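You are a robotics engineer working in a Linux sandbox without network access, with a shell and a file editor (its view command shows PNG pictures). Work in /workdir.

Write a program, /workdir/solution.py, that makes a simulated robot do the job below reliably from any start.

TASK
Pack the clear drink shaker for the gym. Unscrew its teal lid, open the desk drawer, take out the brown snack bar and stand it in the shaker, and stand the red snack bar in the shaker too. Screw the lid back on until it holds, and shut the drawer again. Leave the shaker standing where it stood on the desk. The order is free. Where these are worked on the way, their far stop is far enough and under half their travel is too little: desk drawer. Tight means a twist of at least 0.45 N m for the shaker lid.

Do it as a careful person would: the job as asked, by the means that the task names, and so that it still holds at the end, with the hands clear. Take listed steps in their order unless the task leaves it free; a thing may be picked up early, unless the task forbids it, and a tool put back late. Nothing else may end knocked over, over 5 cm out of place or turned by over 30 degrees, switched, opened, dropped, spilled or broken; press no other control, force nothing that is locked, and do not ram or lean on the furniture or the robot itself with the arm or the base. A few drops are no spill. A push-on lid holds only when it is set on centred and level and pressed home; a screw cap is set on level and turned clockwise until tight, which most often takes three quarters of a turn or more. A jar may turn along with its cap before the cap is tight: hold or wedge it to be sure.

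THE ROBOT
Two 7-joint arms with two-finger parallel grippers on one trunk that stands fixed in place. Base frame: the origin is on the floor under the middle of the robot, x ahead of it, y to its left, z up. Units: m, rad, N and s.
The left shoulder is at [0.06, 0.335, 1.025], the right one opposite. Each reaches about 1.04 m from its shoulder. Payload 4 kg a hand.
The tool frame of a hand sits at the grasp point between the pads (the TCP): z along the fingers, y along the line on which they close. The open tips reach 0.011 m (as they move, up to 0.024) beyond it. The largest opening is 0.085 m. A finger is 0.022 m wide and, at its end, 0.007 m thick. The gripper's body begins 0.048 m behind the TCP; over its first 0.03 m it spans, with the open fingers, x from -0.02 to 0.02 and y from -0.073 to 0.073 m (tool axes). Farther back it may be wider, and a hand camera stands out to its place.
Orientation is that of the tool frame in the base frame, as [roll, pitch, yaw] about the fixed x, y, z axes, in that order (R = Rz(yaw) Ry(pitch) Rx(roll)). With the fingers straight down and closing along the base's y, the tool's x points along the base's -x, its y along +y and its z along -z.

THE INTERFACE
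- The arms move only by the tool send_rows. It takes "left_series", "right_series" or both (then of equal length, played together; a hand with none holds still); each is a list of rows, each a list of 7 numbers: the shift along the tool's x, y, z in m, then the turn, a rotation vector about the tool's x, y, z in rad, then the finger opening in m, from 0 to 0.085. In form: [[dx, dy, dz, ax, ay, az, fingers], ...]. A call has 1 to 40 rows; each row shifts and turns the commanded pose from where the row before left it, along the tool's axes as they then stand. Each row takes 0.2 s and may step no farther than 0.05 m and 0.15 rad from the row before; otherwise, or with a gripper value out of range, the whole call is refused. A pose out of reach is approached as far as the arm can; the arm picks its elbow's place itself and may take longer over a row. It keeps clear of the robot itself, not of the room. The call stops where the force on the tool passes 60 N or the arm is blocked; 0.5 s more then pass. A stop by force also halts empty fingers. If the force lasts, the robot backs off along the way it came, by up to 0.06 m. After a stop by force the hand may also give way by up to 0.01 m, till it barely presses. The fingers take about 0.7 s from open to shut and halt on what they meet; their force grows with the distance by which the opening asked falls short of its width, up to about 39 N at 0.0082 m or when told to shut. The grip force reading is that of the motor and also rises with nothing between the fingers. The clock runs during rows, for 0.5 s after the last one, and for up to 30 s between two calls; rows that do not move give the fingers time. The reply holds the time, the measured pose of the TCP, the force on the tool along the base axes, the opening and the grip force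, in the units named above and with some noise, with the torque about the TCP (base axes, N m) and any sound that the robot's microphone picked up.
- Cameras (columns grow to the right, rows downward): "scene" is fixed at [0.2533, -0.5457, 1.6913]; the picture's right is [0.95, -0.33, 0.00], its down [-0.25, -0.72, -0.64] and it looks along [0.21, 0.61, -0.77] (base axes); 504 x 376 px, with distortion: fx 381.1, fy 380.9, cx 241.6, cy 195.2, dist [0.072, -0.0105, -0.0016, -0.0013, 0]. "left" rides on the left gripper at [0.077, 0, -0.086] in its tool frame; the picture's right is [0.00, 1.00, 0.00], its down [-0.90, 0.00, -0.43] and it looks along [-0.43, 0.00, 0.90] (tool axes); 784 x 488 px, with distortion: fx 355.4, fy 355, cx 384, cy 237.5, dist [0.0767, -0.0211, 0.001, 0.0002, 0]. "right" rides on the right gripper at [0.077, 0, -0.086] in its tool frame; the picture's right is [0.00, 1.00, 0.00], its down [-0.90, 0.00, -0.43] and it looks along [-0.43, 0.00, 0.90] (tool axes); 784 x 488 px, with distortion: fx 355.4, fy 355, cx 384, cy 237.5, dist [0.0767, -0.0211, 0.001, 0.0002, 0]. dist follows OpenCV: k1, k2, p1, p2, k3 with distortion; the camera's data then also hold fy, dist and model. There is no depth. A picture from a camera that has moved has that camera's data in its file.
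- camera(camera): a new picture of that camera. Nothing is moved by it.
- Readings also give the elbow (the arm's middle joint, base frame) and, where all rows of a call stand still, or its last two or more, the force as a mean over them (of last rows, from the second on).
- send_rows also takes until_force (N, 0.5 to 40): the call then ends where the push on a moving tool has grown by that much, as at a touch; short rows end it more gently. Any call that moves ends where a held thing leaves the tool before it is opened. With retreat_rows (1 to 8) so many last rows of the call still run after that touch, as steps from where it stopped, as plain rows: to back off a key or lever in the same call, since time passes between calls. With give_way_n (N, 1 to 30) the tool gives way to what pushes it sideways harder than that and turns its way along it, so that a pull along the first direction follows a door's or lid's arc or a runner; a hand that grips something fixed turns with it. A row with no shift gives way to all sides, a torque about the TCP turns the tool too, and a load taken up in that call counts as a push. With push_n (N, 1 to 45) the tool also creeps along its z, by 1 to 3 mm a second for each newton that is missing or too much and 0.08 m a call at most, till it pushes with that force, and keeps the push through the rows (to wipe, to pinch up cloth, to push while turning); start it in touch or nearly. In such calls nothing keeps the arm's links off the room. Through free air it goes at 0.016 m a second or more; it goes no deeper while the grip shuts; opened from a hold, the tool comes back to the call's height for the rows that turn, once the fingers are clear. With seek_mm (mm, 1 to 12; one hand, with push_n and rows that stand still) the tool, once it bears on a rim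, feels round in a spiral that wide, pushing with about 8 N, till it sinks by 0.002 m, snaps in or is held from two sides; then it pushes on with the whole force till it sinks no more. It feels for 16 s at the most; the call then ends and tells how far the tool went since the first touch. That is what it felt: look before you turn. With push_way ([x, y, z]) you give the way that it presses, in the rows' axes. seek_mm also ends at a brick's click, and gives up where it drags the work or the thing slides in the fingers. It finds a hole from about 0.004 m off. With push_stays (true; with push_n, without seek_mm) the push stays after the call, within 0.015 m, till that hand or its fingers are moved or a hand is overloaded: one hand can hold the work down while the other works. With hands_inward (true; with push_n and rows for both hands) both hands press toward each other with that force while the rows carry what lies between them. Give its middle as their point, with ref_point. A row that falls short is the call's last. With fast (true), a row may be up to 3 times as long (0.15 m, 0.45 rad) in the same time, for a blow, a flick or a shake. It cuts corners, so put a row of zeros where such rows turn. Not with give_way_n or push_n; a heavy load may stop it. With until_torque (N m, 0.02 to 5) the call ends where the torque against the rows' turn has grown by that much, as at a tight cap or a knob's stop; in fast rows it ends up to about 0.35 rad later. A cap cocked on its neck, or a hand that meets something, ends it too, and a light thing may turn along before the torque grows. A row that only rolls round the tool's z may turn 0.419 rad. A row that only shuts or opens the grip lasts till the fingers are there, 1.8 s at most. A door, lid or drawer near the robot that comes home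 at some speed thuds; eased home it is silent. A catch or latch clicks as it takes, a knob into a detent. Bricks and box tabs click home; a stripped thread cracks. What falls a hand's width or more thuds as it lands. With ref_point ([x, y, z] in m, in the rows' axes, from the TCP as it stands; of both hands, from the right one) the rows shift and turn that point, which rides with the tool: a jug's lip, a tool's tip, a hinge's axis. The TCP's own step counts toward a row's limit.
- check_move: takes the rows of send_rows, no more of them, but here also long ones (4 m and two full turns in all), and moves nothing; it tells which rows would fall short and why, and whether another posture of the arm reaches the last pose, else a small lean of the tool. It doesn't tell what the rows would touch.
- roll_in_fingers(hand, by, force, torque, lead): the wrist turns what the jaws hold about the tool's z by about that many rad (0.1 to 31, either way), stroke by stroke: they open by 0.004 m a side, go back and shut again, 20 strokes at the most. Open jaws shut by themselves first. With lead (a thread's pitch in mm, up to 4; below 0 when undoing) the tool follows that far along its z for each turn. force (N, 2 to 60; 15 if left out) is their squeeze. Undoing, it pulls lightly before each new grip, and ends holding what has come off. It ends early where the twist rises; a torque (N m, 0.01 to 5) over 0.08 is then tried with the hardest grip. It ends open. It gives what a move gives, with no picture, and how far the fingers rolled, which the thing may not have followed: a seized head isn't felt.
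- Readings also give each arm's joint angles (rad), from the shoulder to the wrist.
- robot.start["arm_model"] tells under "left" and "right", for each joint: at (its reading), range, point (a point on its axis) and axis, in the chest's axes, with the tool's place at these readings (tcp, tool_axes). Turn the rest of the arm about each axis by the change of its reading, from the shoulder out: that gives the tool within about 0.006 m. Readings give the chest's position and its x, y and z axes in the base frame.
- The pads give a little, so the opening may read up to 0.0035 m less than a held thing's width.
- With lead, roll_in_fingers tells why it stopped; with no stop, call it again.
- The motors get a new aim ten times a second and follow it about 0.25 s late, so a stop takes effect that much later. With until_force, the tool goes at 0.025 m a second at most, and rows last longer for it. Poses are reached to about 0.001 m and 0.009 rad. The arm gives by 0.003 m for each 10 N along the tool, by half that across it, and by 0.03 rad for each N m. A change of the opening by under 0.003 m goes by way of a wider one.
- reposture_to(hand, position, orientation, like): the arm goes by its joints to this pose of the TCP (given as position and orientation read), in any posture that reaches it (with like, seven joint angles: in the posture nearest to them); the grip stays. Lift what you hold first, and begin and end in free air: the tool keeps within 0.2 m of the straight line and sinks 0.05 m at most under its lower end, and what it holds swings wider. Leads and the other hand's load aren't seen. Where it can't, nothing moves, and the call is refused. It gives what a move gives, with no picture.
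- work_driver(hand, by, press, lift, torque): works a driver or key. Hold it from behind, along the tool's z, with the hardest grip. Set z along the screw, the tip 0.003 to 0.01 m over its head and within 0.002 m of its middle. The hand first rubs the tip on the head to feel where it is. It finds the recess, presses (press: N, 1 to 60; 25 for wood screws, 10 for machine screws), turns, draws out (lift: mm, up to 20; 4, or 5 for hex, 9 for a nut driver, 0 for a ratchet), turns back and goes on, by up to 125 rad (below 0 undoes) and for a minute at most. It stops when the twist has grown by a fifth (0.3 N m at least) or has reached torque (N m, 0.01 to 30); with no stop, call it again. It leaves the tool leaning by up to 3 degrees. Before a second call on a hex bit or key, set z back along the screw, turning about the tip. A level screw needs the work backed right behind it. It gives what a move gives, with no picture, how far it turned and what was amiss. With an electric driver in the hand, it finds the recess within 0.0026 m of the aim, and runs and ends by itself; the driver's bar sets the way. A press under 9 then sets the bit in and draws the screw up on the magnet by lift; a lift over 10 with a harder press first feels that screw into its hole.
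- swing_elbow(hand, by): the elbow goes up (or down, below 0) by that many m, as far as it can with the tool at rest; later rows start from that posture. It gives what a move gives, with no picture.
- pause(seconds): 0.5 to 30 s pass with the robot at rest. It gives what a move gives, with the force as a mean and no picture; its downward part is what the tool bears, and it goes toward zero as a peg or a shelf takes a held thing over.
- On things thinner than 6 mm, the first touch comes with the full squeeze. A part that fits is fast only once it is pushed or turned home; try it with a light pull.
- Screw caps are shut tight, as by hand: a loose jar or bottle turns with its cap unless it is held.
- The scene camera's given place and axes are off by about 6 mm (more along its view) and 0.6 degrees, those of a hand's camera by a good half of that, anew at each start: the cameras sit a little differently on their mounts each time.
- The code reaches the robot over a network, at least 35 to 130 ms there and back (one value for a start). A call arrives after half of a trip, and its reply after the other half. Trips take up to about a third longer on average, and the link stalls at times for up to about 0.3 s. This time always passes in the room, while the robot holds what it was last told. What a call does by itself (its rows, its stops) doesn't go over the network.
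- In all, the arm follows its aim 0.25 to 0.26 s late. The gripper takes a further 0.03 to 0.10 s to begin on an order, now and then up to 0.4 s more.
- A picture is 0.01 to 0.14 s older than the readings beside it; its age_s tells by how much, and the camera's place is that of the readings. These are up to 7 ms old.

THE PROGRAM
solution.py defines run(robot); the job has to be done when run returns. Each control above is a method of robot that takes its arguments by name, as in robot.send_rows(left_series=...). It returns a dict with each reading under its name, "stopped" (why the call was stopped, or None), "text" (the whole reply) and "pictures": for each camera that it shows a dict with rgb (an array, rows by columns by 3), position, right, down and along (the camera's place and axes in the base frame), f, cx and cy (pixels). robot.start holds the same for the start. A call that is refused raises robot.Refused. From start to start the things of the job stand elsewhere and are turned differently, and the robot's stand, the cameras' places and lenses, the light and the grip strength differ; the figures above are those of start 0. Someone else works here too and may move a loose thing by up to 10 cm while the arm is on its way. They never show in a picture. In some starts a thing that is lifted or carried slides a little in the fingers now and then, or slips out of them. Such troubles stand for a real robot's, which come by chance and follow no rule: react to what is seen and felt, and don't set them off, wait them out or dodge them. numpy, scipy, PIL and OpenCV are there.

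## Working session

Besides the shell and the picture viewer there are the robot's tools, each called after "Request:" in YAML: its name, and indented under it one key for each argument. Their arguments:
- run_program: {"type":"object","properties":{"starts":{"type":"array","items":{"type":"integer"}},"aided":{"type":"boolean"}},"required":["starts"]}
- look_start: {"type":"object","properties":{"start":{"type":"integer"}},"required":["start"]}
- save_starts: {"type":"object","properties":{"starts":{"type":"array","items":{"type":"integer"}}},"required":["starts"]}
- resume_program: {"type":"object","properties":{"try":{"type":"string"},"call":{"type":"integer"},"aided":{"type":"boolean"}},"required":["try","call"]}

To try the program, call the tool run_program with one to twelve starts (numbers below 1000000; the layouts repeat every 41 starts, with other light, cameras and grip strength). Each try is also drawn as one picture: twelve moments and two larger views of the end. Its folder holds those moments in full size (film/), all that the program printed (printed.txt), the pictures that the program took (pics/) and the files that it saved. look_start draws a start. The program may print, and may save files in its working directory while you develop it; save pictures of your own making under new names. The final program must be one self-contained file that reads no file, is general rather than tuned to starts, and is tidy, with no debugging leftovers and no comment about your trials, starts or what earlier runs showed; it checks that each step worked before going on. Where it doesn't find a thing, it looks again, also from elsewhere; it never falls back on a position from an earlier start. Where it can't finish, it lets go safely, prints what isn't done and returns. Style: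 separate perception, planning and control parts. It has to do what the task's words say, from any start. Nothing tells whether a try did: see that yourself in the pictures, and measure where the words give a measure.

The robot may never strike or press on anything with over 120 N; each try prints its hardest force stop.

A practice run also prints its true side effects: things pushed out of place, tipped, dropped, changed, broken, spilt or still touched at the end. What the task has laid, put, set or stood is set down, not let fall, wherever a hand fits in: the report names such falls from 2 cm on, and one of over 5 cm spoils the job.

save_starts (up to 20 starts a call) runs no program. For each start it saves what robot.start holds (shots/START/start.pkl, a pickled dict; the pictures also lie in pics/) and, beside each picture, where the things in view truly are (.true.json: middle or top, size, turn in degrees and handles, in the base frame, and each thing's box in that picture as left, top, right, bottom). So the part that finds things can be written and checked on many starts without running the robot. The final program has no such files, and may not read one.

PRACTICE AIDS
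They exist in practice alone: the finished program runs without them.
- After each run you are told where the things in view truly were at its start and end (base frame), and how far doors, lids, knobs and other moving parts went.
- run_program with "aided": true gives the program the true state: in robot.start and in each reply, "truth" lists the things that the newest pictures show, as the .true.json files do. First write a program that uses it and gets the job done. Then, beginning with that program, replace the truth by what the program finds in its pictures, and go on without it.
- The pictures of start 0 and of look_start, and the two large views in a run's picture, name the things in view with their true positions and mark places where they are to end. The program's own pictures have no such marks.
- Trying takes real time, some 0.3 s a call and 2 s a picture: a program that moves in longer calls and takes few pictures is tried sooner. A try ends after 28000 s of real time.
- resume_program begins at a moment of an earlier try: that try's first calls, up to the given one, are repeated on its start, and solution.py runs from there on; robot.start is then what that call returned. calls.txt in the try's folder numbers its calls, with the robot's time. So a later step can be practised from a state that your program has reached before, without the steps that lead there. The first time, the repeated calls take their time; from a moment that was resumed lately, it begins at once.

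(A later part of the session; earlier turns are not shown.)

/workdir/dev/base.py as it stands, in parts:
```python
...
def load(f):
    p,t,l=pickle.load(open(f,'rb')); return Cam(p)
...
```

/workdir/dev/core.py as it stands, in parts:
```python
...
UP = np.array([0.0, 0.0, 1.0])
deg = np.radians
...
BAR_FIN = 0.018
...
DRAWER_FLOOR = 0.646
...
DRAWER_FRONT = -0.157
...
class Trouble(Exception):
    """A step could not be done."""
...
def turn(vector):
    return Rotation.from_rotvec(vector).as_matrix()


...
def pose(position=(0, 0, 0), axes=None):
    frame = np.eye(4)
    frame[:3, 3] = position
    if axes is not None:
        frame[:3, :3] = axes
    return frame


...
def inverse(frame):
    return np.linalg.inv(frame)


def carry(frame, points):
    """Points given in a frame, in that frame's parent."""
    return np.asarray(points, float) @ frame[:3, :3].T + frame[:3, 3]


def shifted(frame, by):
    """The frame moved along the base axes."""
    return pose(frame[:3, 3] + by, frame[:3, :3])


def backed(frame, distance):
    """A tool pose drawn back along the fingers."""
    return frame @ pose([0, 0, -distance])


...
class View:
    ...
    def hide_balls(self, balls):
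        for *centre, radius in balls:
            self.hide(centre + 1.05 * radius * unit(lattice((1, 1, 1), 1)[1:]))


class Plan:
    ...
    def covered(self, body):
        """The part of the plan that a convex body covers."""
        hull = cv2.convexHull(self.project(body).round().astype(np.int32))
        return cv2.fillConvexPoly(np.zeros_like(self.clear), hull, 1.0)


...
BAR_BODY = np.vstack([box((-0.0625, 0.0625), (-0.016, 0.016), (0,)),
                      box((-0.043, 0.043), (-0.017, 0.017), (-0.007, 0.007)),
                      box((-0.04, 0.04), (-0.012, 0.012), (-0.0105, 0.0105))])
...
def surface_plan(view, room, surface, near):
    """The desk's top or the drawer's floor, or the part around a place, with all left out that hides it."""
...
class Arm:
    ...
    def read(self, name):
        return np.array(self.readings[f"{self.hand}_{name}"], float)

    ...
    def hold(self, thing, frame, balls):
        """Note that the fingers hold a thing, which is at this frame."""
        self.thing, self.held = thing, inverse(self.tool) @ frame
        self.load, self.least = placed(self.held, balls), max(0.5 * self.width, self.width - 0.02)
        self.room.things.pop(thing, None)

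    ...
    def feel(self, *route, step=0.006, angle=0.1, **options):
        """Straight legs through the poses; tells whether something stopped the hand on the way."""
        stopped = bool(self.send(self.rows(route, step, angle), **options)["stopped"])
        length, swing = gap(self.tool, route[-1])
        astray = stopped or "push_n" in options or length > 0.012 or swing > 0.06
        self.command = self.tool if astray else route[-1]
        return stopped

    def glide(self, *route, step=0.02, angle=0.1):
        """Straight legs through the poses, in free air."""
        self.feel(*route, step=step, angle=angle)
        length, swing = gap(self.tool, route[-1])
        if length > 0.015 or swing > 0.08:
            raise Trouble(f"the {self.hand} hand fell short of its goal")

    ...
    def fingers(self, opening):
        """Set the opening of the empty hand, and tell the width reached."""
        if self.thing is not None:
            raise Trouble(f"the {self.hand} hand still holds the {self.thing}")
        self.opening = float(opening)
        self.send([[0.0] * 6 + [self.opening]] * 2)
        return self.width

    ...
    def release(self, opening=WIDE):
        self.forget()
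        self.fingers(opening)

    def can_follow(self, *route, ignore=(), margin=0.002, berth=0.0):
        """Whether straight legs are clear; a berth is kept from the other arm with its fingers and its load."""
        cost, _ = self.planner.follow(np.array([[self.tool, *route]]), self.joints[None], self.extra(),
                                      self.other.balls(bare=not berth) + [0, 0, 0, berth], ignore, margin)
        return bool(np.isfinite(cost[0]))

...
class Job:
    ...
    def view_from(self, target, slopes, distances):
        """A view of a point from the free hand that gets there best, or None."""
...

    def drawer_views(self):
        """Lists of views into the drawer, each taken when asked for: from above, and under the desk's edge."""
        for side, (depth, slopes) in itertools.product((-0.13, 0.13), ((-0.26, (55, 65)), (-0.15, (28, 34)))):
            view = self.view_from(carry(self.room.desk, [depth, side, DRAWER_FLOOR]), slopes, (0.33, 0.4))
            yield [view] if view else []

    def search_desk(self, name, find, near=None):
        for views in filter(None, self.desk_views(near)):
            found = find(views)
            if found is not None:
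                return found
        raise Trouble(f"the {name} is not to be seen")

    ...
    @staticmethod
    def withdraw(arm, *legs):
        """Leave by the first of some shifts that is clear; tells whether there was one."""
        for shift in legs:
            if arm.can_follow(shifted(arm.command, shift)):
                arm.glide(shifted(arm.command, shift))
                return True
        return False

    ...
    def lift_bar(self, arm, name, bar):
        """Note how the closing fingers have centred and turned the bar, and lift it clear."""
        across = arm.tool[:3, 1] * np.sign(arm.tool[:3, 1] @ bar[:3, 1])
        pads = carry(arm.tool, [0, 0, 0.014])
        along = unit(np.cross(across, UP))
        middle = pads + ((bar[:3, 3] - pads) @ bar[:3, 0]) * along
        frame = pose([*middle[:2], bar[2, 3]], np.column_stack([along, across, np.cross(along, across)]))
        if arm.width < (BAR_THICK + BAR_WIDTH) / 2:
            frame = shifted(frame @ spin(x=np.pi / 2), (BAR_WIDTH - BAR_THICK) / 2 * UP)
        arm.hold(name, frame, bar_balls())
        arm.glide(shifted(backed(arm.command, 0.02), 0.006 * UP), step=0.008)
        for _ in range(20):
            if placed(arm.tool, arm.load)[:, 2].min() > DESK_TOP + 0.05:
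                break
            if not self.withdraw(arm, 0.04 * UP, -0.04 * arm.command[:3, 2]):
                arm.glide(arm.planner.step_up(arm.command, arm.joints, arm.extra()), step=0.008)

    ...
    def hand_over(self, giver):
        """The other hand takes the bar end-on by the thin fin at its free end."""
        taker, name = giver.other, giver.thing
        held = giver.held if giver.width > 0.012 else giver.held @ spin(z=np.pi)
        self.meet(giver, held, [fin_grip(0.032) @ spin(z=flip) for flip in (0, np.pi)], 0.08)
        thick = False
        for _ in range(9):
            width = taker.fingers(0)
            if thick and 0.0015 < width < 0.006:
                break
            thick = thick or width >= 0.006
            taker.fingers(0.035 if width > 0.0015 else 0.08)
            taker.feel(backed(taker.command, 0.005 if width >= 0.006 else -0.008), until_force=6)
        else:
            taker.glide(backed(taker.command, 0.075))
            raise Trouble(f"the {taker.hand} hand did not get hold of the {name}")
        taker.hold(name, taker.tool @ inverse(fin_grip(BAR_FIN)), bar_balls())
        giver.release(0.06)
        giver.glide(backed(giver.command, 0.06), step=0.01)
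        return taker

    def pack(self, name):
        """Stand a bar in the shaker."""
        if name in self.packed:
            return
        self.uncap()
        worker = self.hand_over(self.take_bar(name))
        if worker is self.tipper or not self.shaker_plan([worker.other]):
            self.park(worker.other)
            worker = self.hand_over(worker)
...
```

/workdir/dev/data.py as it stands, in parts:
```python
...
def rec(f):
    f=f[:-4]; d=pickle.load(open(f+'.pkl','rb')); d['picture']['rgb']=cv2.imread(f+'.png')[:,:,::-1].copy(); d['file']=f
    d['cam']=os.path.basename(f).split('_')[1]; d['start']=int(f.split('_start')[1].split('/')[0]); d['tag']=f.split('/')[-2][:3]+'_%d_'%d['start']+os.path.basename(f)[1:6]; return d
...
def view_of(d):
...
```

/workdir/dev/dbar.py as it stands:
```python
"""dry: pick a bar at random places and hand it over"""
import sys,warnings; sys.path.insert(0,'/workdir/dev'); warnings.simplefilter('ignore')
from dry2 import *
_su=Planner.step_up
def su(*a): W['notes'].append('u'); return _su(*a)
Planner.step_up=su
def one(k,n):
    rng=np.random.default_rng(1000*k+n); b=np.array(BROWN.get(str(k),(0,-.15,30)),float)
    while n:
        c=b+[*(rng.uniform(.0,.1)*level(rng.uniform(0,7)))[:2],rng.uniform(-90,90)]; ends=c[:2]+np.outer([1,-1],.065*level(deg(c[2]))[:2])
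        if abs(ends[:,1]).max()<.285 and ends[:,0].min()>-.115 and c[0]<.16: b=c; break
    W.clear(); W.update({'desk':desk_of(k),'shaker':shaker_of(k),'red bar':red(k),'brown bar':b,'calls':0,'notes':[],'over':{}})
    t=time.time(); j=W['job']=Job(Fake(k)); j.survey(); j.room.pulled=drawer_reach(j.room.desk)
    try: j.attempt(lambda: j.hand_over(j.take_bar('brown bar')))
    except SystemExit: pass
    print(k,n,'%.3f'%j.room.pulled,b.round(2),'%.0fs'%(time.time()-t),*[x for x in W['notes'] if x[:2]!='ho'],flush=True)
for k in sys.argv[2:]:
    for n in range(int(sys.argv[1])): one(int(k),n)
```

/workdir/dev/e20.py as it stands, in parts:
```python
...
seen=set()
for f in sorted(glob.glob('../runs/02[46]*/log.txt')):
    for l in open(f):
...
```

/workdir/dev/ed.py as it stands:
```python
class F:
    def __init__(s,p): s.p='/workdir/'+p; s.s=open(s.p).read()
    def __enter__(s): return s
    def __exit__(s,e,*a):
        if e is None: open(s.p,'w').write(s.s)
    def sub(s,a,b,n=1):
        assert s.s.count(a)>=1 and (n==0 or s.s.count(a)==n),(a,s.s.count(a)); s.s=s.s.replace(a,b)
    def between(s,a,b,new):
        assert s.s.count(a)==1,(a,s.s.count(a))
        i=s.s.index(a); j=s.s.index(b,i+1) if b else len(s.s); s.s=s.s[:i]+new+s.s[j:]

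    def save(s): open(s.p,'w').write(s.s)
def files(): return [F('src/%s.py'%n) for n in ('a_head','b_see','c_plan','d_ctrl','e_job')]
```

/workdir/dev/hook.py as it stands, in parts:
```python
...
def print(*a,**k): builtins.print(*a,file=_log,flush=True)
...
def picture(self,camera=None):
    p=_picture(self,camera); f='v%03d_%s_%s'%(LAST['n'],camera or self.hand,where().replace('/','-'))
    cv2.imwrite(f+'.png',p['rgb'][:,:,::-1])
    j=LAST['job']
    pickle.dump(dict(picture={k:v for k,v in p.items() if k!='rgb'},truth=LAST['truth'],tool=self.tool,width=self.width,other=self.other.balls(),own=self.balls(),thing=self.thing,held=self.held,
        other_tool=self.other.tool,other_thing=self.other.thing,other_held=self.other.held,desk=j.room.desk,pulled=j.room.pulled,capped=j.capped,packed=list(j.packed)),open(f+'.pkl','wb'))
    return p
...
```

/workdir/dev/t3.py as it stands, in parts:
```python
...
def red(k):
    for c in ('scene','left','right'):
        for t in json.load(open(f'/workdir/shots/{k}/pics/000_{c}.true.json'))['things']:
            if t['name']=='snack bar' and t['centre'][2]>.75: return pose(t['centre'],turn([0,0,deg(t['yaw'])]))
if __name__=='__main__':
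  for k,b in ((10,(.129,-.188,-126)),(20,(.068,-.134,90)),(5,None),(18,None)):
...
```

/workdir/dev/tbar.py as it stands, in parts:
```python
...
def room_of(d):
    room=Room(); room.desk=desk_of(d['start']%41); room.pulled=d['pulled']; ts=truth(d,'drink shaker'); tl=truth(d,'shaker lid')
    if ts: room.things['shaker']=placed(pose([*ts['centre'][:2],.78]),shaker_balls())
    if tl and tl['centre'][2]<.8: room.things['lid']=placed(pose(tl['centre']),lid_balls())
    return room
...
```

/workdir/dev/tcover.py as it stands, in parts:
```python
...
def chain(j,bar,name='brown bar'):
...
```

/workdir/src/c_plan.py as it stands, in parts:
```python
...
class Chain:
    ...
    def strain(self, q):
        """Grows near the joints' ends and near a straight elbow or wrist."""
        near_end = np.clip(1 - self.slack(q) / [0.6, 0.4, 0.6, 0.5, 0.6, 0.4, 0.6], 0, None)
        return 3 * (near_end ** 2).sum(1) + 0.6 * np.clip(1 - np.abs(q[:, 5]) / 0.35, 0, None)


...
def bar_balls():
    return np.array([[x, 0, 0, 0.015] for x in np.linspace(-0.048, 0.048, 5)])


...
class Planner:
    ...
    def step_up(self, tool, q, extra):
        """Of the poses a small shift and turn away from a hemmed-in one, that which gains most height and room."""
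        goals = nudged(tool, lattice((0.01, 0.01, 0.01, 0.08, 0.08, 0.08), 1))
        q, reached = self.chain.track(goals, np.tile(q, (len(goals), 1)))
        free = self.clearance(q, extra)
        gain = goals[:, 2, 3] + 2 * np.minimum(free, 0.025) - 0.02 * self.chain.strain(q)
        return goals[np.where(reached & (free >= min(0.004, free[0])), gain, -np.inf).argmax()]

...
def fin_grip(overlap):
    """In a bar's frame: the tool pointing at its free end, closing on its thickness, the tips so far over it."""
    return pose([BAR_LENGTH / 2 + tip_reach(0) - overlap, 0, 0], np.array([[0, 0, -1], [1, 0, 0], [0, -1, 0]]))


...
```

```bash
cd /workdir/dev && python3 - <<'E'
from ed import *
a,b,c,d,e=files()
c.sub('''    return np.array([[x, 0, 0, 0.015] for x in np.linspace(-0.048, 0.048, 5)])
''','''    corners = [[x, y, 0, 0.01] for x in (-0.056, 0.056) for y in (-0.01, 0.01)]
    return np.array([[x, 0, 0, 0.015] for x in np.linspace(-0.036, 0.036, 4)] + corners)
''')
c.sub('''        gain = goals[:, 2, 3] + 2 * np.minimum(free, 0.025) - 0.02 * self.chain.strain(q)
''','''        gain = goals[:, 2, 3] - 0.06 * np.clip(1 - free / 0.025, 0, None) ** 2 - 0.02 * self.chain.strain(q)
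''')
e.sub('def withdraw(arm, *legs):','def withdraw(arm, *legs, margin=0.002):')
e.sub('if arm.can_follow(shifted(arm.command, shift)):','if arm.can_follow(shifted(arm.command, shift), margin=margin):')
e.sub('if not self.withdraw(arm, 0.04 * UP, -0.04 * arm.command[:3, 2]):','if not self.withdraw(arm, 0.04 * UP, -0.04 * arm.command[:3, 2], margin=0.014):')
e.between('        thick = False\n','    def pack','''        try:
            self.feel_for_fin(taker)
        except Slipped:
            if taker.opening > 0 or taker.width < 0.0015:
                raise
        taker.hold(name, taker.tool @ inverse(fin_grip(BAR_FIN if taker.width < 0.006 else 0.032)), bar_balls())
        giver.release(0.06)
        giver.glide(backed(giver.command, 0.06), step=0.01)
        if taker.width >= 0.006:
            raise Trouble(f"the {taker.hand} hand has caught the {name} by its body")
        return taker

    @staticmethod
    def feel_for_fin(arm):
        """Close on the end of the bar that the other hand holds, ever farther out, till only its fin is between."""
        thick = False
        for _ in range(9):
            width = arm.fingers(0)
            if thick and 0.0015 < width < 0.006:
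                return
            thick = thick or width >= 0.006
            arm.fingers(0.035 if width > 0.0015 else 0.08)
            arm.feel(backed(arm.command, 0.005 if width >= 0.006 else -0.008), until_force=6)
        arm.glide(backed(arm.command, 0.075))
        raise Trouble(f"the {arm.hand} hand did not get hold of the {arm.other.thing}")

''')
e.between('    def drawer_views(self):','    def search_desk','''    def drawer_views(self):
        """Lists of views into the drawer, each taken when asked for: from above, under the desk, behind the front."""
        sides, front = (-0.13, 0.13), DRAWER_FRONT + 0.07 - self.room.pulled
        for side, (depth, slopes) in [*itertools.product(sides, ((-0.26, (55, 65)), (-0.15, (28, 34)))),
                                      *itertools.product(sides, ((front, (95, 85)),))]:
            view = self.view_from(carry(self.room.desk, [depth, side, DRAWER_FLOOR]), slopes, (0.33, 0.4))
            yield [view] if view else []

''')
c.save(); e.save()
E
cd .. && ./build && cd dev && sed -i "s/^def su(\*a).*/def su(p,t,q,x): W['notes'].append('%.0f'%(1000*p.clearance(q[None],x)[0])); return _su(p,t,q,x)/" dbar.py && (timeout 300 python3 dbar.py 8 10 20 > o1 2>&1 &) ; cat > fd2.py <<'E'
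from tbar import *
from t3 import red
def bars_of(d):
    """brown and red bar truth in an experiment view"""
    out={}; log=open(os.path.dirname(d['file'])+'/log.txt').read().split('\n'); n=int(os.path.basename(d['file'])[1:].split('_')[0]); redrun=False; last=None
    for l in log:
        w=l.split()
        if w and w[0].isdigit() and int(w[0])>n: break
        if l.startswith('== drop red'): redrun=True
        if l.startswith('DROPPED brown'): last=eval(l[l.index('{'):])['centre']
    R=red(d['start']%41)[:3,3]
    for t in d['truth']:
        if t['name']=='snack bar':
            isred=np.linalg.norm(np.subtract(t['centre'],last))>.02 if redrun else np.linalg.norm(t['centre']-R)<.02
            out['red bar' if isred else 'brown bar']=t
    return out,redrun
if __name__=='__main__':
    S=[]
    for f in files('',sys.argv[1]):
        d=rec(f)
        if d['desk'] is None or d['pulled']<.1 or d['thing'] or d['other_thing']: continue
        B,redrun=bars_of(d); name='red bar' if redrun else 'brown bar'; t=B.get(name)
        if not t: continue
        z=t['centre'][2]; kind='desk' if abs(z-.79)<.01 else 'floor' if z<.66 else 'book' if z<.68 else None
        if kind is None: continue
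        sf=.78 if kind=='desk' else .646; v=view_of(d); v.hide_balls(d['other']); room=room_of(d)
        if d['cam']=='scene': v.hide_balls(d['own'])
        T=pose(t['centre'],turn([0,0,deg(t['yaw'])])); p=surface_plan(v,room,sf,T); c=p.covered(carry(T,BAR_BODY)); vis=(c*p.clear).sum()/max(1,c.sum())
        S.append(dict(file=f,name=name,kind=kind,down=t['tilt']>90,T=T,vis=vis,view=f.split('-')[-1].split('_',0)[0][:-4],dist=np.linalg.norm(v.place-T[:3,3])))
    pickle.dump(S,open(f'/workdir/dev/set{sys.argv[1]}.pkl','wb'))
    import collections; print(collections.Counter((s['name'][0],s['kind'],s['down'],s['view'][-9:]) for s in S if s['vis']>.6))
E
python3 fd2.py 054; cat > fd3.py <<'E'
from tbar import *
S=[s for s in pickle.load(open('set054.pkl','rb')) if s['vis']>.6 and s['kind']==sys.argv[1] and s['name'][0]=='b' and s['down'] and s['dist']<.62]
ims=[]
for s in S[::max(1,len(S)//24)][:24]:
    d=rec(s['file']); p=surface_plan(view_of(d),room_of(d),.78 if s['kind']=='desk' else .646,s['T']); c=np.s_[60:-60,60:-60]; R,G,B=np.moveaxis(p.rgb[c],-1,0)
    ims+=[p.rgb[c],(G+5)/(R+10)*500-130]
save(ims,8)
E
python3 fd3.py desk; cat o1
```

```text
Counter({('b', 'book', True, 'view_from'): 37, ('b', 'desk', True, 'overview'): 29, ('b', 'desk', True, 'view_from'): 29, ('b', 'book', True, 'close_in'): 28, ('b', 'floor', False, 'close_in'): 23, ('r', 'book', True, 'view_from'): 21, ('b', 'floor', False, 'view_from'): 20, ('b', 'desk', False, 'overview'): 19, ('b', 'desk', False, 'view_from'): 16, ('r', 'book', True, 'close_in'): 16, ('b', 'book', False, 'view_from'): 16, ('b', 'desk', True, 'close_in'): 14, ('b', 'book', False, 'close_in'): 12, ('b', 'desk', False, 'close_in'): 10, ('r', 'desk', False, 'overview'): 8, ('r', 'desk', False, 'close_in'): 8, ('b', 'desk', True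, 'cene_view'): 6, ('b', 'floor', False, 'overview'): 4, ('r', 'desk', False, 'cene_view'): 3, ('b', 'desk', False, 'cene_view'): 2, ('b', 'floor', False, 'cene_view'): 1})
10 0 0.220 [   0.13   -0.19 -126.  ] 14s drag 14 17 20 18 16 22 25 20 21 OTHER feel_for_fin 0.012 OTHER feel_for_fin 0.005 OTHER feel_for_fin -0.002 OTHER feel_for_fin -0.008 OTHER feel_for_fin -0.013 FAIL <lambda>: the left hand did not get hold of the brown bar @<lambda>/hand_over/feel_for_fin
```

View /workdir/pics/m.png

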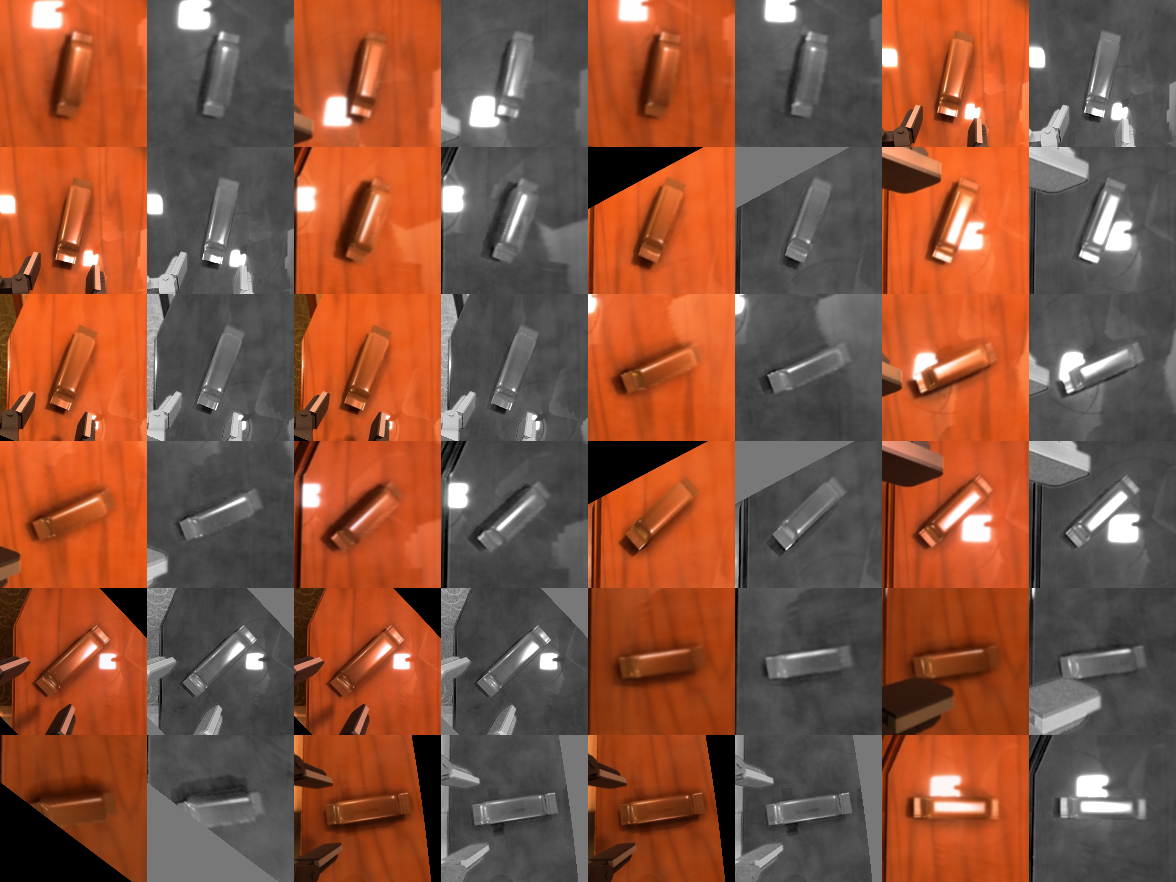

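```bash
cd /workdir; ls; wc -l src/*.py; cat build; ls dev | head -100
```

```text
__pycache__
build
dev
final_v1.py
pics
runs
shots
solution.py
src
src_bak1
src_bak2
src_bak3
src_bak4
src_bak5
src_bak6
src_bak7
start0
tab.py
   140 src/a_head.py
   574 src/b_see.py
   488 src/c_plan.py
   173 src/d_ctrl.py
   973 src/e_job.py
  2348 total
#!/bin/bash
# build [stub] [extra files] : development build of solution.py
cd /workdir
if [ "$1" = final ]; then cat src/a_head.py src/b_see.py src/c_plan.py src/d_ctrl.py src/e_job.py | grep -v "^ *LOG" > solution.py; exit; fi
cat src/a_head.py $(ls src/b_see.py 2>/dev/null) src/c_plan.py src/d_ctrl.py src/e_job.py > dev/core.py
cat dev/core.py dev/hook.py $(for f in "$@"; do echo dev/$f.py; done) > solution.py
python -m py_compile solution.py
base.py
brown.json
brown.pkl
bv.py
cache
cal.py
core.py
data.py
dbar.py
dbg.py
dry.py
dry2.py
e1.py
e10.py
e11.py
e12.py
e13.py
e14.py
e2.py
e20.py
e21.py
e22.py
e23.py
e24.py
e25.py
e26.py
e27.py
e28.py
e29.py
e3.py
e30.py
e31.py
e32.py
e33.py
e34.py
e4.py
e5.py
e6.py
e7.py
e8.py
e9.py
ed.py
fake.py
fd.py
fd2.py
fd3.py
feat.pkl
feat.py
hook.py
lg
mem.py
model.py
mont.py
o1
o2
p1.py
p2.py
p3.py
p30.py
p31.py
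p32.py
p33.py
p34.py
p4.py
p5.py
peek.py
pl
ringfit.py
rv.py
set054.pkl
sm
sm2
stub.py
t1.py
t2.py
t3.py
tb2.py
tbar.py
tcover.py
tdesk.py
th.py
tmeet.py
tsh.py
tstand.py
vb.py
wire.py
x1.py
x10.py
x11.py
x12.py
x2.py
x3.py
x4.py
x5.py
x6.py
x7.py
x8.py
x9.py
```

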